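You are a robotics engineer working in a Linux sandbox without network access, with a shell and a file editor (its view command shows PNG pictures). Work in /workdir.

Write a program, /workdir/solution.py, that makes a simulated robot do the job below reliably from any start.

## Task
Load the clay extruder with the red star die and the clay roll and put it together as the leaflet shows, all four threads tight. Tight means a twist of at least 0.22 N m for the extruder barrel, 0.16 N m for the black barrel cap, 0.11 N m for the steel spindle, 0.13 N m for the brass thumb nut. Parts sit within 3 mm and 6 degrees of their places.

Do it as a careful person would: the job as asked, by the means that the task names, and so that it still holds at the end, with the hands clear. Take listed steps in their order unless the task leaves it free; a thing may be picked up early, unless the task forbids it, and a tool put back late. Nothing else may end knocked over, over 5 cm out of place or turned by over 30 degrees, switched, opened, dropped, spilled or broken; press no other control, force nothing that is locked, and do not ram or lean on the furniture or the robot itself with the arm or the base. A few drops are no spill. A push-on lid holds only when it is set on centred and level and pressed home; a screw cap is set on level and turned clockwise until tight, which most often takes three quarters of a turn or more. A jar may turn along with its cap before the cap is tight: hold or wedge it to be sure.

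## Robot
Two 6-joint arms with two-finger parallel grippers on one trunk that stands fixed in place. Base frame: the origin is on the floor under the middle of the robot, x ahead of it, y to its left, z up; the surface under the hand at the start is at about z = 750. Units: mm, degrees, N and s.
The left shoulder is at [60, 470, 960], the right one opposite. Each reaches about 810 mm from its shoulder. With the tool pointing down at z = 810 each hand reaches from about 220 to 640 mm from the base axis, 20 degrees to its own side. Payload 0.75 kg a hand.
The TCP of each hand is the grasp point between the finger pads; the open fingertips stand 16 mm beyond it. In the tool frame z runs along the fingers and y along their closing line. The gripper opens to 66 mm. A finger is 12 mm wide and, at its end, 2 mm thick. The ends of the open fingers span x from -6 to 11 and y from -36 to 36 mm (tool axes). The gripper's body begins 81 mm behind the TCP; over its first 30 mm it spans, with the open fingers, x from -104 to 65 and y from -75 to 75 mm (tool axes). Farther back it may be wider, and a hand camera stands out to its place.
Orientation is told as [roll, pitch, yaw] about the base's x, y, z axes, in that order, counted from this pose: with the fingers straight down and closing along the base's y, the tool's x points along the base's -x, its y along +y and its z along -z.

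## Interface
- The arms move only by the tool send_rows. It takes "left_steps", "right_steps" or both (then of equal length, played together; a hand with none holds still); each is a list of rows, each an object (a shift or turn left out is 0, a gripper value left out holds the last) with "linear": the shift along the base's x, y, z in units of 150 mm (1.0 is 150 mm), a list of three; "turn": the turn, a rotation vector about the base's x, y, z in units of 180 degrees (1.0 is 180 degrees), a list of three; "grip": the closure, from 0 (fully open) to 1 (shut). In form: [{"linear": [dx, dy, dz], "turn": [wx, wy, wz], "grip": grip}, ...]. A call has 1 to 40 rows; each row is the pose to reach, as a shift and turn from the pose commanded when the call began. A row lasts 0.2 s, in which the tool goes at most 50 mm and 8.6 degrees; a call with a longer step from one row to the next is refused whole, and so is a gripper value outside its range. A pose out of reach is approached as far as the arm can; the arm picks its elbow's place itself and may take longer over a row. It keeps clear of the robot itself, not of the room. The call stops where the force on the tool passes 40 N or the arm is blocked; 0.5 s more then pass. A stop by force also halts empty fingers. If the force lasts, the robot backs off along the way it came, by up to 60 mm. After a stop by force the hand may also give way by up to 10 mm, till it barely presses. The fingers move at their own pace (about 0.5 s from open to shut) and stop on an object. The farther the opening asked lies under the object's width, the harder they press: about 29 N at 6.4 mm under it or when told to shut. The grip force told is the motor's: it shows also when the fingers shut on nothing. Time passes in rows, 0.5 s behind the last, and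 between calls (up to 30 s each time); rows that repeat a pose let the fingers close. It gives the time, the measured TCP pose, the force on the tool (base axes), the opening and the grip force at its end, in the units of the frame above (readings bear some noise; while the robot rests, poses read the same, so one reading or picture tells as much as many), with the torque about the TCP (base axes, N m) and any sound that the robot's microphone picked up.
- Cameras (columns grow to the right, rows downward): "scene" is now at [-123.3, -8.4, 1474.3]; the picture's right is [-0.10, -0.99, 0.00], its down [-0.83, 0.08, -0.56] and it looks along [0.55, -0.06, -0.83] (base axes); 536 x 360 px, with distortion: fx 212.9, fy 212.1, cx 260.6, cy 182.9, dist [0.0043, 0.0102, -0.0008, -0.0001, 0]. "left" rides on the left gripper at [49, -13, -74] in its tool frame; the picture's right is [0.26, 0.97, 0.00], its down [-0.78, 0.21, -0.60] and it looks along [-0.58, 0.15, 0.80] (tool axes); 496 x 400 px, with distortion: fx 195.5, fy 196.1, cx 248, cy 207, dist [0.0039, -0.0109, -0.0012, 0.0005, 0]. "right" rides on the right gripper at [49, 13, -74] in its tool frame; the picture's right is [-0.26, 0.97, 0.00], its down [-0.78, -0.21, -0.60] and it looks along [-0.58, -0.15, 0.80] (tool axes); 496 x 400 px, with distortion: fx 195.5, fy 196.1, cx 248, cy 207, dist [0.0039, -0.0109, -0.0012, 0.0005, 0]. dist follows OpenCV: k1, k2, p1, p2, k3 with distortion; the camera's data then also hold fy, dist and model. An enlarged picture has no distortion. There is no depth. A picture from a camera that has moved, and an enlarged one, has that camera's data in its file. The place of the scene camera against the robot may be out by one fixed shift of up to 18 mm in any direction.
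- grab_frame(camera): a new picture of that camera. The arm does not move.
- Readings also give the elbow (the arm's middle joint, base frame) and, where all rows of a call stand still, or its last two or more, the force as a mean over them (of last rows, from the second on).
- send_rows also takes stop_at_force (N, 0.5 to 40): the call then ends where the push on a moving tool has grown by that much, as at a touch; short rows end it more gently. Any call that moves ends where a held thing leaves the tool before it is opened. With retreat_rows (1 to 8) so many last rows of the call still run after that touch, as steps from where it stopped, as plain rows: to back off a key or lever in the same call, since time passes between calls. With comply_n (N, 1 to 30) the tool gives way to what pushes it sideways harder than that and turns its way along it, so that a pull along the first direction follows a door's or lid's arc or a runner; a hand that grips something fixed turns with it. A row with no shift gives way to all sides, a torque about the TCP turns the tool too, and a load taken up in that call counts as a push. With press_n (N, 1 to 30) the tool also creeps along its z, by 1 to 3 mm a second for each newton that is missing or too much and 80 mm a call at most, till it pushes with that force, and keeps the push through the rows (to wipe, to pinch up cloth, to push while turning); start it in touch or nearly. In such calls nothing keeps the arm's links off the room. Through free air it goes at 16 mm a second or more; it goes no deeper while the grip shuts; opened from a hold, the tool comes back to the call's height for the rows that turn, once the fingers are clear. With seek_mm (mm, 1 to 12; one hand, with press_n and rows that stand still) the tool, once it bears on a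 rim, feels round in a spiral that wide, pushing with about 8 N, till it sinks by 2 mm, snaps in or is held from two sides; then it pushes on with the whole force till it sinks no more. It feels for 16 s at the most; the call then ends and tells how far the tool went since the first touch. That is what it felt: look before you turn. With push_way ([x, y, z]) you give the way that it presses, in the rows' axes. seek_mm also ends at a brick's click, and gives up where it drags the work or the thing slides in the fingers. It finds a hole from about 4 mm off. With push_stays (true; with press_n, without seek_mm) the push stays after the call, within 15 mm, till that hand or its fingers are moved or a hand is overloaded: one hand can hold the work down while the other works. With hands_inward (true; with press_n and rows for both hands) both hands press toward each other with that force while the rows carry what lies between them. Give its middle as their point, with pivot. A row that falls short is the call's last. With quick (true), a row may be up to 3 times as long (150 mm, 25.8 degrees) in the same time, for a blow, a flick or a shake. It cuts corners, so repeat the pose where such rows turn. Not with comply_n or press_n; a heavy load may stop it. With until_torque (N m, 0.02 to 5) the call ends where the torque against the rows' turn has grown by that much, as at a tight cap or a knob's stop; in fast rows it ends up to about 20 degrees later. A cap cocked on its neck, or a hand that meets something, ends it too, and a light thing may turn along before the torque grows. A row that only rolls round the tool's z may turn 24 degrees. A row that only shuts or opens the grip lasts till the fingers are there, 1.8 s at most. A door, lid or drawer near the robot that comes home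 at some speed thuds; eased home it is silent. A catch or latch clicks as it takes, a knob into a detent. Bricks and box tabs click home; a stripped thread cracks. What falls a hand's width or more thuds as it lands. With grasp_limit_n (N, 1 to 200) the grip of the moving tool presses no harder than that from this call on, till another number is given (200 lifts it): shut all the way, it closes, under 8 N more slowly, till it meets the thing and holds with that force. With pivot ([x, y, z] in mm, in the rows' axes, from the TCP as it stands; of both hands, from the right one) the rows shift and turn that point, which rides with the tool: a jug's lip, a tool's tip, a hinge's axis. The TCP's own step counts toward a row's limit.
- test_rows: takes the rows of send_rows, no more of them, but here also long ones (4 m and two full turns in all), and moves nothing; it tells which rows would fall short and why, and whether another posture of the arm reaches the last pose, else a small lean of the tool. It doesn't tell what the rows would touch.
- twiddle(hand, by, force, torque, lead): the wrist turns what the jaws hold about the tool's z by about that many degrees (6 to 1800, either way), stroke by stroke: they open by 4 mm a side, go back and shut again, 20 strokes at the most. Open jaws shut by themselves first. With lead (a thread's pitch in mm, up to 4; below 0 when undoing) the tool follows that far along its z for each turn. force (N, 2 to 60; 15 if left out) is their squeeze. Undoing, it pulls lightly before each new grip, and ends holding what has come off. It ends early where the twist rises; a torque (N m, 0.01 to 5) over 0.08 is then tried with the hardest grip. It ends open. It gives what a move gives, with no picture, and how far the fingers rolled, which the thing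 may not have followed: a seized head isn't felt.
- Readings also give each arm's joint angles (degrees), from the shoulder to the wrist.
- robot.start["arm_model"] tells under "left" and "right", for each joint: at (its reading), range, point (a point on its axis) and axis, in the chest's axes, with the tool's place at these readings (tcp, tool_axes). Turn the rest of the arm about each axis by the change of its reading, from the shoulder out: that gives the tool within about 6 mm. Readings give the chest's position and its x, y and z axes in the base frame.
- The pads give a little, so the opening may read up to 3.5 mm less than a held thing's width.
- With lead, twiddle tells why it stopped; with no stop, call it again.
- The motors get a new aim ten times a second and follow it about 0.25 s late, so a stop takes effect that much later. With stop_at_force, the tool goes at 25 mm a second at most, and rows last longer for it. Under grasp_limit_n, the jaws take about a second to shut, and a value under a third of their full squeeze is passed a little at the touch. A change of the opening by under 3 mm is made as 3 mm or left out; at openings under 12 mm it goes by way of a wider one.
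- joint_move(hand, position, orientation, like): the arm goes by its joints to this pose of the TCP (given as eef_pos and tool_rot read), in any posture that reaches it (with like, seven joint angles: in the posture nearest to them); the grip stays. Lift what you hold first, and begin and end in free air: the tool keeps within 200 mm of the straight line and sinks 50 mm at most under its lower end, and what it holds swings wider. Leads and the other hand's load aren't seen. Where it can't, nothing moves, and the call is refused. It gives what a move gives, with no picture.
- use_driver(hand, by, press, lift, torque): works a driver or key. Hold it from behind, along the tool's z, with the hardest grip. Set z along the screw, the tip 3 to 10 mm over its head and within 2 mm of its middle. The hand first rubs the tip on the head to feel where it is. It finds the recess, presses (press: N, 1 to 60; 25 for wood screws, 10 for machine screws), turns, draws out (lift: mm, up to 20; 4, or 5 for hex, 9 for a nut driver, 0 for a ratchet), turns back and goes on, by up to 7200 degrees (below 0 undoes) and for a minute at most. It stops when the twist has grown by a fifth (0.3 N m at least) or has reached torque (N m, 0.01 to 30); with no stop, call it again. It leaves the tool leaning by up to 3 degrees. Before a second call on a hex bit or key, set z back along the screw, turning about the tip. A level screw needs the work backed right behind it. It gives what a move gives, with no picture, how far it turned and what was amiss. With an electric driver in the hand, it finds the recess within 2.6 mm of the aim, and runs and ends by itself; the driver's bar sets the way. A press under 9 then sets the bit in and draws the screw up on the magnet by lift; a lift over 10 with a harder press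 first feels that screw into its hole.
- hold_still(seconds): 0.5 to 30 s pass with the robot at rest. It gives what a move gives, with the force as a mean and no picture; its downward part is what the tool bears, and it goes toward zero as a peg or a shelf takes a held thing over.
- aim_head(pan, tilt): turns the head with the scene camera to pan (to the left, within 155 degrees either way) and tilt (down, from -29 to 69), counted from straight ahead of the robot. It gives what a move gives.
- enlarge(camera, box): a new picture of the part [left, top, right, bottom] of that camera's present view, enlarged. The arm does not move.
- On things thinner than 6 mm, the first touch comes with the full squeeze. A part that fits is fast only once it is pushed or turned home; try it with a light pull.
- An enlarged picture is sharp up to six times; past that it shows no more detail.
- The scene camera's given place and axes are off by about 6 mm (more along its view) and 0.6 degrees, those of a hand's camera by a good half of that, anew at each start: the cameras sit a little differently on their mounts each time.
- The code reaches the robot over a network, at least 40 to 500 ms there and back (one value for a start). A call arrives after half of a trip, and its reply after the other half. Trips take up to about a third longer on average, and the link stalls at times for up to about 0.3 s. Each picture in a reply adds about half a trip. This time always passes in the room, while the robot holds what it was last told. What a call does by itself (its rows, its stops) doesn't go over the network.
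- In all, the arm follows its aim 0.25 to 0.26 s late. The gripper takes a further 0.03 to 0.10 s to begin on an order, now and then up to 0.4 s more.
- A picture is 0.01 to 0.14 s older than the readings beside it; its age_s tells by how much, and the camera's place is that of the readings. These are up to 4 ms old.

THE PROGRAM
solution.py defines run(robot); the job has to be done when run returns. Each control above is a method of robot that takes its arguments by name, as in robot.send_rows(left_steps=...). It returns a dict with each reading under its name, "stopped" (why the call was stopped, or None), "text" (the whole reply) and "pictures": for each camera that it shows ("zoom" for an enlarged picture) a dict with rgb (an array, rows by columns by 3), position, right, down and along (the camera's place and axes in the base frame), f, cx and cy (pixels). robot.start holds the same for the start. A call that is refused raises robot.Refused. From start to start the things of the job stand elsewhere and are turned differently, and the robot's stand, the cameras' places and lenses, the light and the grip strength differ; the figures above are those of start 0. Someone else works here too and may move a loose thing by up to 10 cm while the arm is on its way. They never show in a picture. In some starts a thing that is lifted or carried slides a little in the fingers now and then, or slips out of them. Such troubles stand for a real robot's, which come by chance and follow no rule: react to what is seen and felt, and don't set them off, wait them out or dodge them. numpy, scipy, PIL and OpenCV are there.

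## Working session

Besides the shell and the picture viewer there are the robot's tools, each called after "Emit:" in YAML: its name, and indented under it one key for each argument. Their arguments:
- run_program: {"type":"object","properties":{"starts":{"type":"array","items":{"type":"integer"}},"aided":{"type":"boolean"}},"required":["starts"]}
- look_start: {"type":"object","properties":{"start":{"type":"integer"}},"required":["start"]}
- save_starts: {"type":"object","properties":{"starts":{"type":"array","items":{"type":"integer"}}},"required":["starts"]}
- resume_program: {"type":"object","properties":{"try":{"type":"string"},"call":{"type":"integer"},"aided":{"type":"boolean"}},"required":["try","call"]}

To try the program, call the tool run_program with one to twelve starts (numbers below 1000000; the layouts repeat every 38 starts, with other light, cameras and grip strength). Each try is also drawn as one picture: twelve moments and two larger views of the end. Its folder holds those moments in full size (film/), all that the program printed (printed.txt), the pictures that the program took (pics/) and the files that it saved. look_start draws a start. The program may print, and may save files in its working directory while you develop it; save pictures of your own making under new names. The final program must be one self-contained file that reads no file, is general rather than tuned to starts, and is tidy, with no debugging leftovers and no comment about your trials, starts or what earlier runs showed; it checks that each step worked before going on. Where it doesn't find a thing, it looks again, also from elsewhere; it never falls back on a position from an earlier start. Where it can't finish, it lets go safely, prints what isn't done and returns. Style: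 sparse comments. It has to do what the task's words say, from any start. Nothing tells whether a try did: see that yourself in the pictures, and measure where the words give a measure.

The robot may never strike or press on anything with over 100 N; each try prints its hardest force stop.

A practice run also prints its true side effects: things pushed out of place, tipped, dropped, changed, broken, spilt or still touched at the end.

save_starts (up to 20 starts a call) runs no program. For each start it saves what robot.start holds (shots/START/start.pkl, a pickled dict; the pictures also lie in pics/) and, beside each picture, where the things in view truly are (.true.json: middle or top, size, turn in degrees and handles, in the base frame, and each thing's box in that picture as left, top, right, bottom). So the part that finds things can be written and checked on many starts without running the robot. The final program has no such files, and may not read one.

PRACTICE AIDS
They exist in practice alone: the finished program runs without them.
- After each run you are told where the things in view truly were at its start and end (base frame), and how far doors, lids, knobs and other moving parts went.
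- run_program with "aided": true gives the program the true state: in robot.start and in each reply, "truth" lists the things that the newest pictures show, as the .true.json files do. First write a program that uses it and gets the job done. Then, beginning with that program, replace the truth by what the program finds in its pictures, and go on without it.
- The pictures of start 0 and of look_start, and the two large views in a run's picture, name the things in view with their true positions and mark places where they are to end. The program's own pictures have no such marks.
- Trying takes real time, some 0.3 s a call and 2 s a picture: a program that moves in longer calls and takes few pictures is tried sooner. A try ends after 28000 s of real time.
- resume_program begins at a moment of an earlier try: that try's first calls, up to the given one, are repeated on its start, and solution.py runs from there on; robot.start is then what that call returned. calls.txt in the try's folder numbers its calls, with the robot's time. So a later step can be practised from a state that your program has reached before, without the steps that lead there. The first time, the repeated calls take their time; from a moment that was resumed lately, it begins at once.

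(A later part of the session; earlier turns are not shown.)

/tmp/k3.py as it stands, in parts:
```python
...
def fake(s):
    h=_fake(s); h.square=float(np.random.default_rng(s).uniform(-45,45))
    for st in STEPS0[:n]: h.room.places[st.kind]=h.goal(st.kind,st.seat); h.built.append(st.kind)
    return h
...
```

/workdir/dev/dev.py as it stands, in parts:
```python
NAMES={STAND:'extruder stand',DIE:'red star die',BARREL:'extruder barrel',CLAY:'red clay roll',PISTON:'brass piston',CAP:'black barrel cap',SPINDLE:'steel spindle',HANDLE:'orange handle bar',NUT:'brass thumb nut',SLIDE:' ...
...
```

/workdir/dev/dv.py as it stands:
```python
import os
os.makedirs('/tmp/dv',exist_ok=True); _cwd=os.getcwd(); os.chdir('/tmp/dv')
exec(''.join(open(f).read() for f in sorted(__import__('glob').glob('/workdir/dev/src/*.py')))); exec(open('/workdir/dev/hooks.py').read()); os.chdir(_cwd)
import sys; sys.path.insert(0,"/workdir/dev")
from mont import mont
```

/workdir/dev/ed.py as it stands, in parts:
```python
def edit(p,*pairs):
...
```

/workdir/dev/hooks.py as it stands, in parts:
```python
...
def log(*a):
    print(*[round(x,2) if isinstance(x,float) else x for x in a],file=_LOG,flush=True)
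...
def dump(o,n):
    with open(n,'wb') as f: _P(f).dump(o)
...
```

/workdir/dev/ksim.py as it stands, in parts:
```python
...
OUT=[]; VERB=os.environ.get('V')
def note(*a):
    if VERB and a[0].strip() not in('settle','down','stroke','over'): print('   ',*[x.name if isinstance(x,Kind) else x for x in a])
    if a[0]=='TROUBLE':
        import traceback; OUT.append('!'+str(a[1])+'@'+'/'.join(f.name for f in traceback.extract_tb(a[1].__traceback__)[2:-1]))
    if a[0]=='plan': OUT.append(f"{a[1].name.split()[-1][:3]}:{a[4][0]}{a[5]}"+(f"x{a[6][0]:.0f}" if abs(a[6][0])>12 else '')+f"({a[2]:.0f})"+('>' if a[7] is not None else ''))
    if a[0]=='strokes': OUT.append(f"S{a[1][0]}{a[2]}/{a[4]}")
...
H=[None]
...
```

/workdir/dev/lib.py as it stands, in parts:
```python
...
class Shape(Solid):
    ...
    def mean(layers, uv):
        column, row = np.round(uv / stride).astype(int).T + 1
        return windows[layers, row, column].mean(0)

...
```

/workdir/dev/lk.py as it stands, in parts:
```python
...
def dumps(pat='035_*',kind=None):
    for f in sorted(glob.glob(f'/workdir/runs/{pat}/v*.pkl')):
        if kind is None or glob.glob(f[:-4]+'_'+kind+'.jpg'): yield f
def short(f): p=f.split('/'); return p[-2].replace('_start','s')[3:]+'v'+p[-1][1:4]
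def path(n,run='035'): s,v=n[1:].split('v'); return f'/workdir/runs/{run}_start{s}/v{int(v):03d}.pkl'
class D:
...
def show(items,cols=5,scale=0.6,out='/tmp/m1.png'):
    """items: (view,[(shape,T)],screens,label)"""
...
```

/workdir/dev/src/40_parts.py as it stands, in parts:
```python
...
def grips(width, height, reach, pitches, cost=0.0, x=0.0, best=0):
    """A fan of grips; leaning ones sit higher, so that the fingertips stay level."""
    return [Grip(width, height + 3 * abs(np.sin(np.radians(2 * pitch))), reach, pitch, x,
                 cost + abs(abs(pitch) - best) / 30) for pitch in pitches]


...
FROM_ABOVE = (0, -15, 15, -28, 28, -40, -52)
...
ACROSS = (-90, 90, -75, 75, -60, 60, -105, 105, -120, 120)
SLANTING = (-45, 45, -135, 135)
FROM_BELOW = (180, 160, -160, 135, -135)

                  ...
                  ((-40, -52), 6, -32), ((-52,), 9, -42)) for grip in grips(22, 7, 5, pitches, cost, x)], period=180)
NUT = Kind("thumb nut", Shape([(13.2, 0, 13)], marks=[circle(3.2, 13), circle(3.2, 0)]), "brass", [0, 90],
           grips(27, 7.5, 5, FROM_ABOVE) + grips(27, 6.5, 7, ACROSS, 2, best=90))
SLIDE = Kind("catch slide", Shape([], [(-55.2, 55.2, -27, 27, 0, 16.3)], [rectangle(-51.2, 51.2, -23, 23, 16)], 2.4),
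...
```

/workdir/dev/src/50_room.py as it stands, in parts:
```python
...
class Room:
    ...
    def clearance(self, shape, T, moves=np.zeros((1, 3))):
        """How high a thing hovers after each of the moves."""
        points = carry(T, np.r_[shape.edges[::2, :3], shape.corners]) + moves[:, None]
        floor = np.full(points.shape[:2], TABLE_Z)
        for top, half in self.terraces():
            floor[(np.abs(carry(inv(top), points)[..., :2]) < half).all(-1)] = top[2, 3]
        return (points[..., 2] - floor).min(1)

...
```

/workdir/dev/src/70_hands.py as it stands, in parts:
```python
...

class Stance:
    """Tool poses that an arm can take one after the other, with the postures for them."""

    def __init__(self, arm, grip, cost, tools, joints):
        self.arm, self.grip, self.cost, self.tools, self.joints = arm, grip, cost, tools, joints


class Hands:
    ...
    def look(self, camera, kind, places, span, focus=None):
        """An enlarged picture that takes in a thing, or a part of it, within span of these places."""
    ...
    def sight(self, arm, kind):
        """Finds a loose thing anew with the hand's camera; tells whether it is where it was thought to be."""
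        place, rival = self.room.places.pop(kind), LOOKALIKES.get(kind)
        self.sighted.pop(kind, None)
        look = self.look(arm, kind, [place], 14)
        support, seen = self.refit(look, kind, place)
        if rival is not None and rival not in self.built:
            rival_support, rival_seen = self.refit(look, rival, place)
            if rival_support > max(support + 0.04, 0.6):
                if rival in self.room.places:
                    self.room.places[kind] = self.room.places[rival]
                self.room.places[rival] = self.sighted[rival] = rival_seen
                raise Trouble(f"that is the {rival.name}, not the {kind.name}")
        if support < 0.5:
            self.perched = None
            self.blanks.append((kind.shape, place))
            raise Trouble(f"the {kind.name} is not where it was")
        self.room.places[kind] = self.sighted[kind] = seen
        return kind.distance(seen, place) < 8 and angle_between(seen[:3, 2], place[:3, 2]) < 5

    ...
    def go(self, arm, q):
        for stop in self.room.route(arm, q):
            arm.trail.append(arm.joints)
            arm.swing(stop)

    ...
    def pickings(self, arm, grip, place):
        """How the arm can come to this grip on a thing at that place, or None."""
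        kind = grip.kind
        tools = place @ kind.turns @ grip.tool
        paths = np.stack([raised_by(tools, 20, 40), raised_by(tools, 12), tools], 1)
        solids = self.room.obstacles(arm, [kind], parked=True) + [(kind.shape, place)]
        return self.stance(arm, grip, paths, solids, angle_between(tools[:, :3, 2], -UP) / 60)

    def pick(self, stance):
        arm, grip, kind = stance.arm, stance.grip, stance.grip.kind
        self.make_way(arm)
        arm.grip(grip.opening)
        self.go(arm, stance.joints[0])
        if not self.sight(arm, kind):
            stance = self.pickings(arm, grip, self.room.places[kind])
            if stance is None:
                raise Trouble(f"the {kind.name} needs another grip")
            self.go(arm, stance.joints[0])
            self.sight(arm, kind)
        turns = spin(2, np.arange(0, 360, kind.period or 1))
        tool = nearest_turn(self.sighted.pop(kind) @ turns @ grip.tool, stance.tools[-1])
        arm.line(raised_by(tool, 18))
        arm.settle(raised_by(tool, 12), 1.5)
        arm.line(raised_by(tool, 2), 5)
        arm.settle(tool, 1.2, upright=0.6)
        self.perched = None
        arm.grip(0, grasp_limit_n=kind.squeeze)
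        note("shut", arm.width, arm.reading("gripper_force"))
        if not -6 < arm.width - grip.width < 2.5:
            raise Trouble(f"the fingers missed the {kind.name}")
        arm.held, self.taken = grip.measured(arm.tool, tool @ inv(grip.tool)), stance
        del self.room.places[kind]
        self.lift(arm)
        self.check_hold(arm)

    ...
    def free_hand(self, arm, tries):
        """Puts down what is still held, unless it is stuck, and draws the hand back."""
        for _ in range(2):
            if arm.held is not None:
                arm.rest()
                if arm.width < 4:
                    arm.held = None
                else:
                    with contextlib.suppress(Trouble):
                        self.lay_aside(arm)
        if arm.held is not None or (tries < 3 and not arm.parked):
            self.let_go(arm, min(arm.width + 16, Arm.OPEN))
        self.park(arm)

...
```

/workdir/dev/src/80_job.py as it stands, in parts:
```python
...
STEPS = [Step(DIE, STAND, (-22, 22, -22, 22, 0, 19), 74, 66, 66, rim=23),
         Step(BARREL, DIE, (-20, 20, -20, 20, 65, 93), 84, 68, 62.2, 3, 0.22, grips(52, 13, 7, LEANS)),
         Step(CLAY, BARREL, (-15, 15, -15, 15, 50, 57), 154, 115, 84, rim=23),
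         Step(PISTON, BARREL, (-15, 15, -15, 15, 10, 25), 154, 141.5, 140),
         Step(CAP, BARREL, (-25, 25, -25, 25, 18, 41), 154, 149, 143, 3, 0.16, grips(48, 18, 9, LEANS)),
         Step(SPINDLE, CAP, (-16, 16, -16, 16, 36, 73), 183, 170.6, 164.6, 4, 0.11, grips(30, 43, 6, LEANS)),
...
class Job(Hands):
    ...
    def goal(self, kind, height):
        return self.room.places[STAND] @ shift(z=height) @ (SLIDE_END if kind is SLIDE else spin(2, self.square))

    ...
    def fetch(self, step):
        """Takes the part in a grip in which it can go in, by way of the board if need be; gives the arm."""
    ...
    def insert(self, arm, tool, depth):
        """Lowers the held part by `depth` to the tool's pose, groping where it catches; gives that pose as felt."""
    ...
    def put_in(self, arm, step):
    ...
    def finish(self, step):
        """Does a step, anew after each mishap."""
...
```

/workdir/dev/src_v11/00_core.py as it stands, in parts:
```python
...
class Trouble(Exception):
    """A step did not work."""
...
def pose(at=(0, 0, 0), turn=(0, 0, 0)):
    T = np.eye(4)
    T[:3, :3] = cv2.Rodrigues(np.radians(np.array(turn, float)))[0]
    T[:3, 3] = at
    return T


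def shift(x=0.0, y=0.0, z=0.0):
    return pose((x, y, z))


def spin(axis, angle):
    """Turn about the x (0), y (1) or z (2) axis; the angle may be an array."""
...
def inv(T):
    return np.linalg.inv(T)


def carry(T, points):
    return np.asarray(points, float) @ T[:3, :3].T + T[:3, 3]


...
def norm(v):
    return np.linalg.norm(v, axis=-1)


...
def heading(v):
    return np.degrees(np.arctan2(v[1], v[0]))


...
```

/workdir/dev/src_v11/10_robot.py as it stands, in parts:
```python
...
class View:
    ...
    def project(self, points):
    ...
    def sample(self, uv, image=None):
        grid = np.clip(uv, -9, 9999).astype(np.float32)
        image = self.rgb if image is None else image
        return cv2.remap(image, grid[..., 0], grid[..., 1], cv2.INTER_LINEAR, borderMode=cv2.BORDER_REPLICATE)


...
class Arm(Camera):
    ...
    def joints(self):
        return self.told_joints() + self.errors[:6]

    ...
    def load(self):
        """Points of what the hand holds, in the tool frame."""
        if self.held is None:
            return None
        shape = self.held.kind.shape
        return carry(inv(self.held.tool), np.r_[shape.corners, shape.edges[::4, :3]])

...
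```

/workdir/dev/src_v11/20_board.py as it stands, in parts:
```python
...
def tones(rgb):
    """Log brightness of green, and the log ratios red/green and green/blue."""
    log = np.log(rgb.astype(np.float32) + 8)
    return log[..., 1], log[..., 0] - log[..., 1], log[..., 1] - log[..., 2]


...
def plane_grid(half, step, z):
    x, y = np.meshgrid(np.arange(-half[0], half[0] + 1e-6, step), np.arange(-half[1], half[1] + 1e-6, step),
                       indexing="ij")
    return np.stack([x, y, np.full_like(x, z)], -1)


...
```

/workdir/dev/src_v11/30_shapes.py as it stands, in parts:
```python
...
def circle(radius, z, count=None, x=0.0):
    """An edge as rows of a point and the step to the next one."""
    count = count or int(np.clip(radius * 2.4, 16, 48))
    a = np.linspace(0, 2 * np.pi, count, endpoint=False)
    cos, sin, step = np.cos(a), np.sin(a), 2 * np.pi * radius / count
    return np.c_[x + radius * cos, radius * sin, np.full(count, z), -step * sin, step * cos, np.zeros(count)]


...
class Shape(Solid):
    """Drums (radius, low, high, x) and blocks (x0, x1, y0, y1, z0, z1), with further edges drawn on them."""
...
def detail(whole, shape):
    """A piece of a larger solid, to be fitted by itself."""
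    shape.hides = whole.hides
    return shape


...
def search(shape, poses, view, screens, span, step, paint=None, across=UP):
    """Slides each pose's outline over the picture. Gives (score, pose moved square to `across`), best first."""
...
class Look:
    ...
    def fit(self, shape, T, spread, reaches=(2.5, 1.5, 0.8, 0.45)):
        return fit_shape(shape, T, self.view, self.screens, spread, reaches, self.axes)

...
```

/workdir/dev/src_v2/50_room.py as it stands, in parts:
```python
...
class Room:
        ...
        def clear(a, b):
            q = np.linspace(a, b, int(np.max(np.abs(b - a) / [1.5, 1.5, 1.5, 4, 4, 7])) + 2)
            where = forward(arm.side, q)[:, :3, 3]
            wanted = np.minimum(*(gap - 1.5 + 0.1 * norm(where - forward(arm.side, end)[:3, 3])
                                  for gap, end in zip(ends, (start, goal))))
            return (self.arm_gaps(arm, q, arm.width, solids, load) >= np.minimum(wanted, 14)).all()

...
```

```bash
cd /workdir/dev; cat > /tmp/n1.py <<'E'
exec(open('/workdir/dev/lk.py').read())
it=[]
for n in ('s124v73','s124v74','s124v79','s124v80','s124v82','s124v83','s124v84','s124v87'):
    d=D(path(n,'051')); it.append((d.view,[],d.screens,n))
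show(it,4,0.8)
E
python3 /tmp/n1.py; cat /workdir/runs/0*/log.txt | grep -c "tilt1[78]"; grep -l "tilt1[78][0-9]" /workdir/runs/*/log.txt
```

```text
362
/workdir/runs/051_start124/log.txt
```

View /tmp/m1.png

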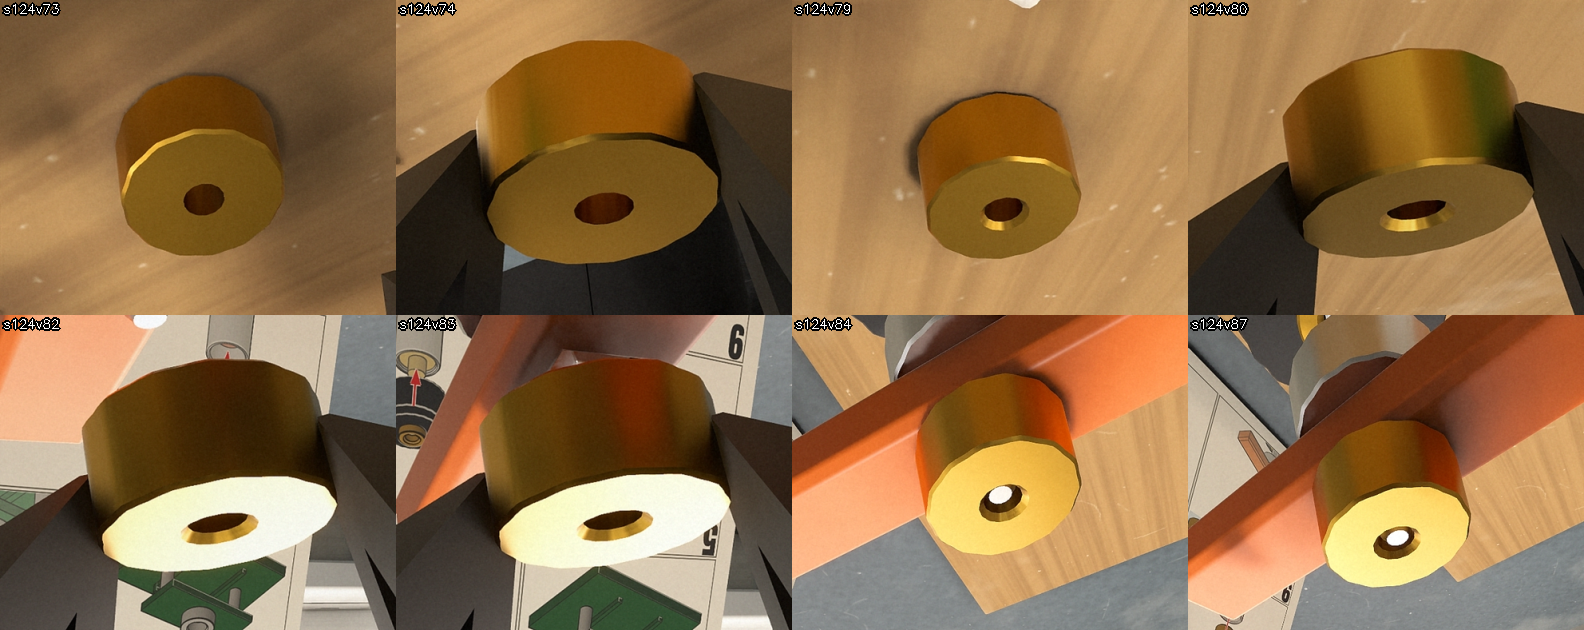

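```bash
cd /workdir/dev; cat > /tmp/dr.py <<'E'
exec(open('/workdir/dev/lk.py').read())
import collections
tot=collections.Counter(); runs=0; slip=0
for d in sorted(glob.glob('/workdir/runs/0[345]*_start*')):
    n=int(d.split('/')[-1][:3])
    if n<35 or n in (42,44,45,47,48,49) or not os.path.exists(d+'/log.txt'): continue
    L=open(d+'/log.txt').read().split('\n'); runs+=1
    kind=None; ev=[]
    for i,l in enumerate(L):
        m=re.search(r' plan (\D+?) \d',l)
        if m: kind=m.group(1)
        if 'TROUBLE' in l and ('left the tool' in l or 'not in the fingers' in l):
            where='lift' if '/lift/' in l else l.split()[-2]
            # next look number
            nxt=next((int(re.search(r'look v(\d+)',x).group(1)) for x in L[i:] if 'look v' in x),None)
            ss=[f for f in sorted(glob.glob(d+'/s[0-9][0-9][0-9].pkl')) if nxt is None or int(f[-7:-4])<nxt]
            tr=load(ss[-1])[6]; k=next(k for k in NAMES if k.name==kind); t=tr.get(NAMES[k]) if tr else None
            ev.append((kind,where[-40:],t and t['tilt']))
    slip+=bool(ev)
    for e in ev: print(d.split('/')[-1],*e)
print(runs,slip)
E
python3 /tmp/dr.py
```

```text
035_start5 barrel put_in/bring/check_hold 97
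035_start5 spindle lift 90
035_start9 barrel lift 97
035_start9 clay roll lift 90
036_start12 piston lift 0
036_start18 spindle lift 90
037_start53 catch slide fetch/put_down/go/swing/check 0
037_start56 barrel lift 97
040_start83 barrel lift 97
040_start89 piston lift 0
041_start87 clay roll lift 0
046_start48 clay roll xis/viewpoint/go/swing/swing/swing/check 90
046_start48 spindle bring/find_axis/viewpoint/go/swing/check 74
050_start124 catch slide lift 0
050_start77 barrel cap put_in/bring/go/swing/check 90
050_start90 barrel lift 97
050_start90 piston fetch/pick/check_hold 0
050_start90 piston let_go/relax/follow/check 0
051_start114 barrel lift 97
051_start114 thumb nut lift 0
051_start124 thumb nut bring/find_axis/viewpoint/go/swing/check 180
051_start132 barrel cap lift 0
051_start89 barrel lift 97
051_start89 clay roll lift 0
051_start89 thumb nut lift 0
93 17
```

```bash
cd /workdir/dev; cat > /tmp/n2.py <<'E'
exec(open('/workdir/dev/lk.py').read())
def ring(r): return detail(NUT.shape,Shape([(13.2,0,13)],marks=[circle(r,13)],rims=False))
def only(r):
    s=ring(r); s.drums=[]; return s
R=[only(r) for r in (3.2,4.0,4.3,4.6,4.9)]
rows=[]
for f in list(dumps('0[45]*','nut'))+list(dumps('03[679]*','nut')):
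    d=D(f)
    if d.by not in('sight','measure_hold','find_axis') or d.support<0.6: continue
    T=max([x[4:] for x in d.finds if x[0] is NUT],key=first)[1]
    eye=carry(inv(T),d.view.eye)-[0,0,13]
    flipped='051_start124' in f and int(f[-7:-4])>=79
    sup=[d.look.fit(s,T,(0.1,0.1,0.1,0.3,0.3,0.1),(0.45,0.3))[0] for s in R]
    rows.append((flipped,d.by,np.degrees(np.arcsin(eye[2]/norm(eye))),*sup,f))
pickle.dump(rows,open('/tmp/n2.pkl','wb'))
for r in rows:
    if r[0]: print(r[1],np.round(r[2:8],2),short(r[-1]))
for by in ('sight','measure_hold','find_axis'):
    A=np.array([r[2:8] for r in rows if not r[0] and r[1]==by]); print(by,len(A)); print(np.percentile(A,[0,5,50,95,100],axis=0))
E
python3 /tmp/n2.py
```

```text
sight [36.78  0.76  0.48  0.75  0.58  0.51] s124v079
measure_hold [19.65  0.34  0.92  1.    0.82  0.55] s124v080
measure_hold [20.36  0.77  1.    0.92  0.82  0.87] s124v082
measure_hold [20.73  0.9   1.    0.92  0.81  0.95] s124v083
find_axis [38.73  0.64  0.7   0.65  0.5   0.38] s124v084
find_axis [36.73  0.91  0.66  0.6   0.54  0.36] s124v087
find_axis [37.1   0.46  0.82  1.    0.97  0.81] s124v090
find_axis [37.62  1.    0.72  0.77  0.49  0.41] s124v093
find_axis [37.57  1.    0.82  0.84  0.44  0.37] s124v096
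find_axis [20.71  0.5   0.78  0.9   0.75  0.57] s124v099
find_axis [21.84  1.    0.68  0.47  0.58  0.57] s124v102
sight 99
[[20.16  0.64  0.18  0.    0.    0.  ]
 [22.81  0.73  0.42  0.    0.    0.  ]
 [44.79  1.    0.82  0.25  0.15  0.14]
 [70.93  1.    1.    0.73  0.51  0.4 ]
 [83.25  1.    1.    0.82  0.65  0.53]]
measure_hold 252
[[ 5.61  0.45  0.36  0.    0.    0.  ]
 [ 7.84  0.91  0.42  0.    0.02  0.01]
 [28.64  1.    0.83  0.53  0.38  0.23]
 [60.25  1.    1.    0.77  0.66  0.6 ]
 [82.88  1.    1.    0.92  0.76  0.71]]
find_axis 80
[[20.09  0.59  0.48  0.    0.    0.  ]
 [22.21  0.73  0.62  0.    0.    0.  ]
 [36.85  1.    0.83  0.26  0.03  0.03]
 [55.3   1.    1.    0.7   0.52  0.29]
 [55.52  1.    1.    0.82  0.56  0.32]]
```

```bash
cd /workdir/dev; sed -n 1,30p src/20_board.py; cat > /tmp/n3.py <<'E'
exec(open('/workdir/dev/lk.py').read())
rows=pickle.load(open('/tmp/n2.pkl','rb'))
P=[]
for r in rows:
    d=D(r[-1]); T=max([x[4:] for x in d.finds if x[0] is NUT],key=first)[1]
    eye=carry(inv(T),d.view.eye); T=T@spin(2,heading(eye))
    g=plane_grid((8,8),0.2,13.0)
    P.append((r[0],r[1],r[2],d.view.sample(d.view.project(carry(T,g))),r[-1]))
pickle.dump(P,open('/tmp/n3.pkl','wb'))
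rng=np.random.default_rng(0)
pos=[p for p in P if p[0]]; neg=[p for p in P if not p[0] and p[2]>17]; neg=[neg[i] for i in rng.permutation(len(neg))[:128-len(pos)]]
ims=[]
for p in pos+neg:
    im=np.ascontiguousarray(p[3][...,::-1]); cv2.putText(im,f'{p[1][0]}{p[2]:.0f}',(1,10),0,0.35,(0,0,255) if p[0] else (255,0,0),1); ims.append(im)
cv2.imwrite('/tmp/m1.png',np.vstack([np.hstack(ims[i:i+16]) for i in range(0,128,16)]))
E
python3 /tmp/n3.py
```

```text
# ---------------------------------------------------------------- the board as a map

def tones(rgb):
    """Log brightness of green, and the log ratios red/green and green/blue."""
    log = np.log(rgb.astype(np.float32) + 8)
    return log[..., 1], log[..., 0] - log[..., 1], log[..., 1] - log[..., 2]


def woody(rgb):
    light, red, yellow = tones(cv2.GaussianBlur(rgb, (0, 0), 0.8))
    return ((light > 3.8) & (red > 0.07) & (red < 0.5) & (yellow > 0.12) & (yellow < 0.75)
            & (red < 1.1 * yellow + 0.05) & (red > 0.3 * yellow))


def erode(mask, size):
    return cv2.erode(mask.astype(np.uint8), np.ones((size, size), np.uint8)) > 0


def masked_blur(image, mask, sigma):
    mask = mask.astype(np.float32)
    return cv2.GaussianBlur(image * mask, (0, 0), sigma) / np.maximum(cv2.GaussianBlur(mask, (0, 0), sigma), 1e-3)


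def grain(image, mask, sigma):
    """Band-passed texture of even contrast."""
    band = masked_blur(image, mask, sigma) - masked_blur(image, mask, 3 * sigma)
    weight = cv2.blur(mask.astype(np.float32), (31, 31))
    power = cv2.blur(band * band * mask, (31, 31)) / np.maximum(weight, 1e-3)
```

View /tmp/m1.png

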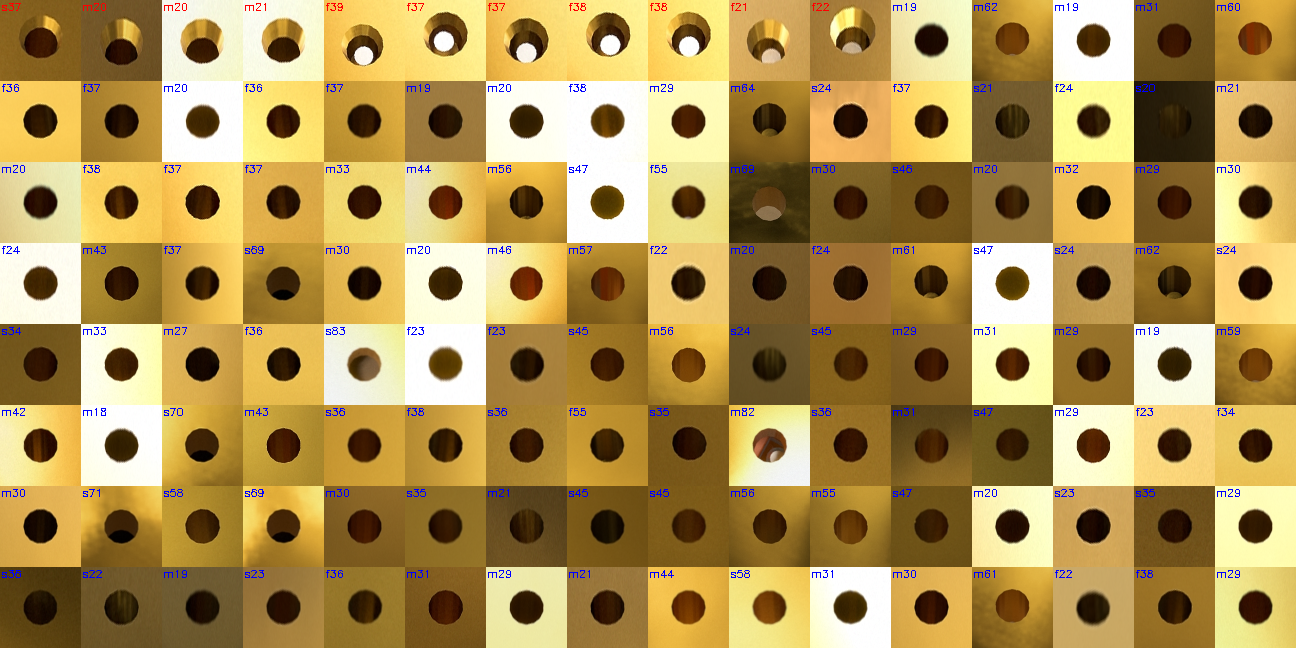

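```bash
cd /workdir/dev; cat > /tmp/n4.py <<'E'
exec(open('/workdir/dev/lk.py').read())
P=pickle.load(open('/tmp/n3.pkl','rb'))
a=np.linspace(0,2*np.pi,48,endpoint=False)
def ring(im,r): return tones(cv2.remap(im,np.float32([40+5*r*np.cos(a)]),np.float32([40+5*r*np.sin(a)]),cv2.INTER_LINEAR))[0][0]
for r in (3.9,4.1,4.3):
  for name,f in (('mean',lambda d:np.abs(d).mean()),('med',lambda d:np.median(np.abs(d))),('clip',lambda d:np.minimum(np.abs(d),0.3).mean())):
    v=np.array([f(ring(p[3],r)-2*ring(p[3],r+1.7)+ring(p[3],r+3.4)) for p in P]); w=np.array([f(ring(p[3],r)-ring(p[3],r+1.6)) for p in P])
    pos=np.array([p[0] for p in P]); el=np.array([p[2] for p in P])
    for x in (v,w): print(r,name,'pos',np.sort(x[pos])[:5],'neg>15',np.sort(x[~pos&(el>15)])[-5:],'neg<15',np.sort(x[~pos&(el<=15)])[-3:])
E
python3 /tmp/n4.py
```

```text
3.9 mean pos [0.2  0.29 0.3  0.38 0.39] neg>15 [0.07 0.08 0.08 0.12 0.24] neg<15 [0.04 0.08 0.25]
3.9 mean pos [0.19 0.2  0.28 0.38 0.39] neg>15 [0.08 0.08 0.1  0.1  0.26] neg<15 [0.06 0.07 0.25]
3.9 med pos [0.06 0.1  0.13 0.21 0.27] neg>15 [0.05 0.05 0.06 0.06 0.11] neg<15 [0.04 0.04 0.08]
3.9 med pos [0.03 0.06 0.09 0.15 0.22] neg>15 [0.05 0.06 0.07 0.08 0.08] neg<15 [0.06 0.06 0.07]
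3.9 clip pos [0.11 0.14 0.15 0.16 0.18] neg>15 [0.07 0.07 0.08 0.09 0.11] neg<15 [0.04 0.08 0.1 ]
3.9 clip pos [0.11 0.11 0.13 0.15 0.17] neg>15 [0.08 0.08 0.09 0.1  0.1 ] neg<15 [0.06 0.07 0.1 ]
4.1 mean pos [0.16 0.26 0.31 0.32 0.37] neg>15 [0.06 0.07 0.07 0.11 0.11] neg<15 [0.04 0.06 0.13]
4.1 mean pos [0.15 0.16 0.3  0.32 0.37] neg>15 [0.08 0.08 0.09 0.09 0.12] neg<15 [0.05 0.06 0.13]
4.1 med pos [0.03 0.07 0.07 0.18 0.2 ] neg>15 [0.04 0.05 0.05 0.06 0.08] neg<15 [0.03 0.04 0.05]
4.1 med pos [0.02 0.03 0.04 0.06 0.2 ] neg>15 [0.05 0.05 0.06 0.07 0.08] neg<15 [0.03 0.04 0.05]
4.1 clip pos [0.11 0.12 0.14 0.16 0.16] neg>15 [0.06 0.07 0.07 0.07 0.11] neg<15 [0.04 0.06 0.08]
4.1 clip pos [0.1  0.11 0.11 0.13 0.16] neg>15 [0.08 0.08 0.08 0.09 0.09] neg<15 [0.05 0.06 0.08]
4.3 mean pos [0.15 0.24 0.3  0.3  0.31] neg>15 [0.05 0.06 0.06 0.06 0.12] neg<15 [0.04 0.06 0.06]
4.3 mean pos [0.14 0.16 0.3  0.3  0.31] neg>15 [0.07 0.08 0.08 0.09 0.09] neg<15 [0.04 0.05 0.06]
4.3 med pos [0.02 0.04 0.05 0.07 0.08] neg>15 [0.04 0.04 0.05 0.06 0.1 ] neg<15 [0.03 0.03 0.04]
4.3 med pos [0.02 0.03 0.03 0.04 0.07] neg>15 [0.05 0.06 0.06 0.07 0.08] neg<15 [0.04 0.04 0.04]
4.3 clip pos [0.1  0.11 0.13 0.15 0.15] neg>15 [0.05 0.06 0.06 0.06 0.12] neg<15 [0.04 0.06 0.06]
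4.3 clip pos [0.1  0.1  0.1  0.12 0.14] neg>15 [0.07 0.08 0.08 0.09 0.09] neg<15 [0.04 0.05 0.06]
```

```bash
cd /workdir/dev; cat > /tmp/e3.py <<'E'
import sys; sys.path.insert(0,'/workdir/dev')
from ed import edit
edit('40_parts.py',
("""marks=[circle(3.2, 13), circle(3.2, 0)]), "brass", [0, 90],
           grips(27, 7.5, 5, FROM_ABOVE) + grips(27, 6.5, 7, ACROSS, 2, best=90))""",
"""marks=[circle(3.3, 13), circle(4.5, 0)]), "brass", [0, 90, 180],
           grips(27, 7.5, 5, FROM_ABOVE) + grips(27, 6.5, 7, ACROSS, 2, best=90)
           + grips(27, 3.5, 5, FROM_BELOW, 2, best=90))"""))
edit('70_hands.py',
("""class Stance:""","""def sided_nut(view, place):
    \"\"\"The nut's pose, or that turned over: its hole is chamfered at the foot, and its thread takes from there only.\"\"\"
    eye = carry(inv(place), view.eye) - NUT.shape.middle
    facing, away = [place, place @ pose((0, 0, 13), (0, 180, 0))][::1 if eye[2] > 0 else -1]
    rim, face = (tones(view.sample(view.project(carry(facing, circle(r, 13, 48)[None, :, :3]))))[0] for r in (4.3, 5.9))
    note("chamfer", np.abs(rim - face).mean(), eye)
    return place if abs(eye[2]) < 0.25 * norm(eye) else away if np.abs(rim - face).mean() > 0.125 else facing


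class Stance:"""),
("""        self.room.places[kind] = self.sighted[kind] = seen
        return""","""        self.room.places[kind] = self.sighted[kind] = seen = sided_nut(look.view, seen) if kind is NUT else seen
        return"""),
("""        if not self.sight(arm, kind):
            stance = self.pickings(arm, grip, self.room.places[kind])
            if stance is None:
                raise Trouble(f"the {kind.name} needs another grip")
            self.go(arm, stance.joints[0])
            self.sight(arm, kind)
""","""        for _ in range(2):
            if self.sight(arm, kind):
                break
            stance = self.pickings(arm, grip, self.room.places[kind])
            if stance is None:
                raise Trouble(f"the {kind.name} needs another grip")
            self.go(arm, stance.joints[0])
"""))
E
python3 /tmp/e3.py; cat ksim.py t16.py par.sh; sed -n 640,650p ../runs/051_start124/calls.txt | cut -c1-150
```

```text
"""Kinematic dry run of the whole job with ideal arms and eyes."""
exec(open('/workdir/dev/sim.py').read().split("if __name__")[0])
OUT=[]; VERB=os.environ.get('V')
def note(*a):
    if VERB and a[0].strip() not in('settle','down','stroke','over'): print('   ',*[x.name if isinstance(x,Kind) else x for x in a])
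    if a[0]=='TROUBLE':
        import traceback; OUT.append('!'+str(a[1])+'@'+'/'.join(f.name for f in traceback.extract_tb(a[1].__traceback__)[2:-1]))
    if a[0]=='plan': OUT.append(f"{a[1].name.split()[-1][:3]}:{a[4][0]}{a[5]}"+(f"x{a[6][0]:.0f}" if abs(a[6][0])>12 else '')+f"({a[2]:.0f})"+('>' if a[7] is not None else ''))
    if a[0]=='strokes': OUT.append(f"S{a[1][0]}{a[2]}/{a[4]}")
def truth(*a): return ''
H=[None]
Arm.told_joints=lambda s:s._q
Arm.width=property(lambda s:s._w)

Arm.rest=lambda s,seconds=0:None
Arm.strain=lambda s:np.zeros(6)
Arm.settle=lambda s,T,*a,**k:s.follow(s.line_path(T,s.joints,99))
def _chk(s,q,what):
    h=H[0]; g=h.room.arm_gaps(s,q,s.width,h.room.obstacles(s),s.load() if what=='swing' else None).min()
    if g<-4: OUT.append(f"<{what}{g:.0f}@{sys._getframe(3).f_code.co_name}>")
def _follow(s,path,**k):
    qs=[]
    for q in path:
        if np.isscalar(q):
            s._w=q if q else H[0].expect-1
        else:
            if np.abs(q-s._q).max()>45: OUT.append(f"<jump{np.abs(q-s._q).max():.0f}@{sys._getframe(1).f_code.co_name}/{sys._getframe(2).f_code.co_name}>")
            if not within_limits(q,0): OUT.append(f"<limit@{sys._getframe(1).f_code.co_name}/{sys._getframe(2).f_code.co_name}>")
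            s._q=np.array(q); qs.append(q)
    if qs and s._w>H[0].expect+3: _chk(s,np.array(qs),'follow')
def _swing(s,q):
    _chk(s,np.linspace(s._q,q,30),'swing'); s._q=np.array(q); H[0].swings+=1
Arm.follow=_follow; Arm.swing=_swing
class FakeLook:
    def __init__(s,kind,ok): s.kind,s.ok,s.view,s.screens=kind,ok,None,[]
    def find(s,shape,guesses,*a): return (0.9 if s.ok and shape is s.kind.shape else 0.0),guesses[0]
    def fit(s,shape,T,*a): return 0.0,T
def _look(self,arm,kind,guesses,span,focus=None):
    lens=copy.copy(arm.lens); lens.pose=arm.camera_now(); T=guesses[0]
    e=kind.shape.outline(carry(inv(T),lens.eye))[:,:3]
    if focus is not None: e=e[((e>=focus.min(0))&(e<=focus.max(0))).all(1)]
    share=in_sight(lens,carry(T,e),self.screens(arm,[kind])).mean() if len(e) else 0
    if share<0.3 and not(kind is PISTON and arm.held): OUT.append(f"<see {kind.name.split()[-1]} {share:.2f}@{sys._getframe(1).f_code.co_name}{sys._getframe(1).f_lineno%100}>")
    return FakeLook(kind,share>0.1 and len(guesses)<20)
Hands.look=_look; faces_back=lambda *a:False
Job.seen_in_place=lambda s,step:(float(step.kind in s.built),s.goal(step.kind,step.seat))
def _seek(self,kind): return 0.0,None
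Hands.seek=_seek
def _survey(self,tiles=None):
    for a in self.arms: self.park(a)
    return type('S',(),{'find':lambda s,k:(0,None),'scores':{k:1 for k in self.room.places}})()
Hands.survey=_survey
_push=Job.push_slide
def _ps(s,arm,way):
    f=arm.follow; n=[0]
    def g(path,**k):
        if sys._getframe(1).f_code.co_name!='push_slide': return f(path,**k)
    arm.follow=g
    try: r=_push(s,arm,way)
    finally: del arm.follow
    arm.line(r); return r
Job.push_slide=_ps
Job.tight=staticmethod(lambda *a:True)
_pick=Hands.pick
def _p(self,st): self.expect=st.grip.width; _pick(self,st)
Hands.pick=_p
_strokes=Job.strokes
def _s(self,step):
    st=_strokes(self,step); self.expect=st.grip.width; return st
Job.strokes=_s
def scramble(h,seed):
    r=np.random.default_rng(seed); old=h.board.frame
    F=pose((r.choice([440,440,490,490,540]) -r.uniform(0,12),r.choice([-70,-20,30,80,130]),760))
    h.board.frame=F; places=h.room.places; h.room=Room(F,h.arms); h.room.fixed.append((LEAFLET,F@shift(205,0,-10)))
    for k in (BLUE_DIE,YELLOW_DIE): h.room.places[k]=F@inv(old)@places[k]
    for k,T in places.items():
        if k in h.room.places: continue
        for n in range(999):
            if k is STAND: P=F@pose((r.uniform(-20,80),r.uniform(-320,320),0),(0,0,r.uniform(0,360)))
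            else:
                m=carry(T,k.shape.middle); P=F@pose((r.uniform(-150,150),r.uniform(-360,360),0),(0,0,r.uniform(0,360)))@k.rests[0]
                if n==0 and abs(carry(inv(old),m)[0])<150: P=F@inv(old)@T
            if Room.gaps(carry(P,np.r_[k.shape.skin,k.shape.corners])[None],0.0,h.room.fixed+h.room.things())[0]>12: break
        h.room.places[k]=P
def dry(s):
    h=fake(s%20) if s<20 else None
    if h is None:
        h=fake(s%20); scramble(h,s)
    H[0]=h; h.swings=0; h.expect=0; OUT.clear(); t0=time.time()
    for a in h.arms: a._q,a._w=a.home,66.
    h.square=float(np.random.default_rng(s).uniform(-45,45))
    S=h.room.places[STAND]; head=f"{s} ({S[0,3]:.0f},{S[1,3]:.0f},y{heading(S[:3,0]):.0f})"
    for step in STEPS:
        try: h.finish(step)
        except Trouble as e:
            OUT.append('FAIL'); h.room.places[step.kind]=h.goal(step.kind,step.seat)
            for a in h.arms: a._q,a._w,a.held=a.home,66.,None
    try: h.free_hands()
    except Trouble as e: OUT.append('END!'+str(e))
    o=[k+('' if n==1 else f'*{n}') for k,n in ((k,len(list(g))) for k,g in itertools.groupby(OUT))]
    if os.environ.get('Q'): o=[x for n,x in enumerate(o) if x[0] in'<!FE' or o[min(n+1,len(o)-1)][0] in'<!F']
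    print(head,*o,f"sw{h.swings} {time.time()-t0:.0f}s",flush=True)
if __name__=='__main__':
    L=eval(sys.argv[1]); L=[L] if isinstance(L,int) else list(L)
    for n,s in enumerate(L):
        if len(sys.argv)>2 and n%2!=int(sys.argv[2]): continue
        dry(s)
def run(robot):
    src=os.getcwd().split('_')[-1]
    h=cont(robot,f'046_{src}/cap'); h.blanks=[]
    step=STEPS[5]; h.tried=[]
    arm=h.fetch(step)
    way=h.bring(arm,step)
    S=h.room.places[STAND]; back=h.board.frame[:3,0]; side=h.board.frame[:3,1]
    T=nudged(way[0],back*70-side*25)
    arm.line(T); arm.line(nudged(T,(0,0,-25))); arm.grip(60); arm.held=None
    h.count_in(step,h.goal(SPINDLE,step.rest)); h.let_go(arm,60)
    note('dropped',truth(h,SPINDLE,arm.name))
    try:
        for s in STEPS[5:6]: h.finish(s)
    except Trouble as t: print('stopped',t)
    h.free_hands(); note('END',*[truth(h,s.kind) for s in STEPS])
#!/bin/bash
export OMP_NUM_THREADS=1 OPENBLAS_NUM_THREADS=1
(python3 $1 "$2" 0 > /tmp/b0.txt 2>&1 &  python3 $1 "$2" 1 > /tmp/b1.txt 2>&1; wait); cat /tmp/b0.txt /tmp/b1.txt | sort -n
640 1020.2 s send_rows
641 1022.8 s send_rows
642 1025.5 s joint_move
643 1026.0 s enlarge
644 1026.4 s enlarge
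645 1026.8 s enlarge
646 1027.2 s enlarge
647 1027.6 s enlarge
648 1028.0 s enlarge
649 1028.5 s enlarge
650 1028.9 s enlarge
```

```bash
cd /workdir/dev; cat > ksim2.py <<'E'
"""Dry run with one part lying in each of its other ways."""
exec(open('/workdir/dev/ksim.py').read().split("if __name__=='__main__':")[0])
sided_nut=lambda v,T:T
def dry2(s,which):
  for kind,n in which:
    h=fake(s%20); H[0]=h; h.swings=0; h.expect=0; OUT.clear()
    for a in h.arms: a._q,a._w=a.home,66.
    for step in STEPS:
        if step.kind is kind: break
        h.built.append(step.kind); h.room.places[step.kind]=h.goal(step.kind,step.seat)
    r=np.random.default_rng(s); m=carry(h.room.places[kind],kind.shape.middle)
    T=pose((m[0],m[1],760),(0,0,r.uniform(0,360)))@kind.rests[n]
    h.room.places[kind]=shift(z=-h.room.clearance(kind.shape,T)[0])@T
    try: h.finish(step)
    except Trouble as e: OUT.append('FAIL')
    print(s,n,*[k+('' if c==1 else f'*{c}') for k,c in ((k,len(list(g))) for k,g in itertools.groupby(OUT))],flush=True)
for n,s in enumerate(range(20)):
    if n%2==int(sys.argv[2]): dry2(s,eval(sys.argv[1]))
E
sed -i 's/^Hands.look=_look;/sided_nut=lambda v,T:T; Hands.look=_look;/' ksim.py
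timeout 570 ./par.sh ksim2.py "[(NUT,2),(NUT,1)]" | cut -c1-200; rm -f s0??.pkl v0??_survey.jpg
```

```text
(no output)
```

```bash
cat /tmp/b0.txt /tmp/b1.txt | sort -n | cut -c1-220; pkill -f ksim2
```

```text
0 1 nut:r-90(8) <see nut 0.03@measure_hold61>*2 Sl-40/90
0 2 nut:r180(74)> nut:r180(75)> nut:r180(76)> nut:r-160(77)> !no good grip on the thumb nut was found@ nut:r180(78)> nut:r-160(78)> nut:r180(79)> nut:r-160(79)> !no good grip on the thumb nut was found@ nut:r180(80)> nut
Setback: no good grip on the thumb nut was found.
Setback: no good grip on the thumb nut was found.
Setback: no good grip on the thumb nut was found.
Setback: no good grip on the thumb nut was found.
Setback: no good grip on the thumb nut was found.
Setback: no good grip on the thumb nut was found.
Setback: no good grip on the thumb nut was found.
Setback: no good grip on the thumb nut was found.
Setback: no good grip on the thumb nut was found.
Setback: no good grip on the thumb nut was found.
Setback: no good grip on the thumb nut was found.
Setback: no good grip on the thumb nut was found.
Setback: no good grip on the thumb nut was found.
Setback: no good grip on the thumb nut was found.
Setback: no good grip on the thumb nut was found.
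Setback: no good grip on the thumb nut was found.
Setback: no good grip on the thumb nut was found.
Setback: no good grip on the thumb nut was found.
Setback: the thumb nut is not in the fingers as it should be.
1 1 nut:r-90(8) <see nut 0.10@measure_hold61>*2 Sr-40/50
1 2 nut:r135(30)> nut:r-105(8) <see nut 0.04@measure_hold61>*2 !the thumb nut is not in the fingers as it should be@put_in/bring nut:r-90(7) <see nut 0.10@measure_hold61>*2 Sr-40/50
3 1 nut:r105(14) <follow-9@let_go> Sl-28/120
3 2 nut:r-160(77)> nut:r180(74)> nut:l180(75)>*2 !no good grip on the thumb nut was found@ nut:l180(76)> nut:l-160(77)> nut:l180(77)> nut:l-160(78)> !no good grip on the thumb nut was found@ nut:l180(78)> nut:r-160(79)> 
5 1 nut:r-90(8) <see nut 0.10@measure_hold61>*2 Sl-40/50
5 2 nut:r135(32)> nut:l-52(8) Sl-40/50
```

```bash
cd /workdir/dev; python3 - <<'E'
from ed import edit
edit('40_parts.py',("FROM_BELOW = (180, 160, -160, 135, -135)","FROM_BELOW = (180, 160, -160, 135, -135, 128)"))
s=open('ksim2.py').read()
s=s.replace("try: h.finish(step)\n    except Trouble as e: OUT.append('FAIL')","""h.tried=[]; t0=time.time(); P=h.plan; c=[0]
    def plan(step):
        c[0]+=1
        if c[0]>3: raise Trouble('long')
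        return P(step)
    h.plan=plan
    try: h.put_in(h.fetch(step),step)
    except Trouble as e: OUT.append('FAIL '+str(e)[:40])
    OUT.append(f'{time.time()-t0:.0f}s')""").replace("range(20)):","range(int(os.environ.get('N',20)))):")
open('ksim2.py','w').write(s)
E
N=12 timeout 570 ./par.sh ksim2.py "[(NUT,2),(DIE,1)]" > /dev/null; cat /tmp/b0.txt /tmp/b1.txt | sort -n | cut -c1-200; pkill -f ksim2; rm -f s0??.pkl v0??_survey.jpg
```

```text
0 1 die:l180(81)> FAIL neither hand can take the red star die 10s
0 2 nut:r180(74)> nut:r180(75)> nut:r180(76)> FAIL long 27s
1 1 die:l135(30)> die:r-75(6) <see die 0.18@measure_hold61> 9s
1 2 nut:r128(28)> nut:r-90(8) <see nut 0.10@measure_hold61>*2 18s
2 1 die:l180(90)> FAIL neither hand can take the red star die 5s
2 2 nut:l180(74)> nut:r180(75)> nut:r180(76)> FAIL long 35s
3 1 die:l180(90)> FAIL neither hand can take the red star die 5s
3 2 nut:r-160(77)> nut:r180(74)> nut:l180(75)> FAIL long 38s
4 1 die:l180(89)> FAIL neither hand can take the red star die 4s
4 2 nut:r180(75)>*2 nut:r180(76)> FAIL long 39s
5 1 die:l180(90)> FAIL neither hand can take the red star die 5s
5 2 nut:r135(32)> nut:l-52(8) 10s
6 1 die:l180(90)> FAIL neither hand can take the red star die 5s
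6 2 nut:r-160(77)> nut:r180(75)> nut:l180(75)> FAIL long 35s
7 1 die:l180(90)> FAIL neither hand can take the red star die 6s
7 2 nut:r180(75)>*2 nut:r180(76)> FAIL long 37s
8 1 die:l180(90)> FAIL neither hand can take the red star die 5s
8 2 nut:r128(30)> nut:r-90(9) <see nut 0.10@measure_hold61>*2 18s
9 1 die:l180(90)> FAIL neither hand can take the red star die 4s
9 2 nut:r135(31)> nut:r-90(9) <see nut 0.10@measure_hold61>*2 14s
10 1 die:l180(90)> FAIL neither hand can take the red star die 6s
10 2 nut:r128(28)> nut:r-90(7) <see nut 0.10@measure_hold61>*2 14s
11 1 die:l180(90)> FAIL neither hand can take the red star die 4s
11 2 nut:r180(75)>*2 nut:r180(76)> FAIL long 36s
```

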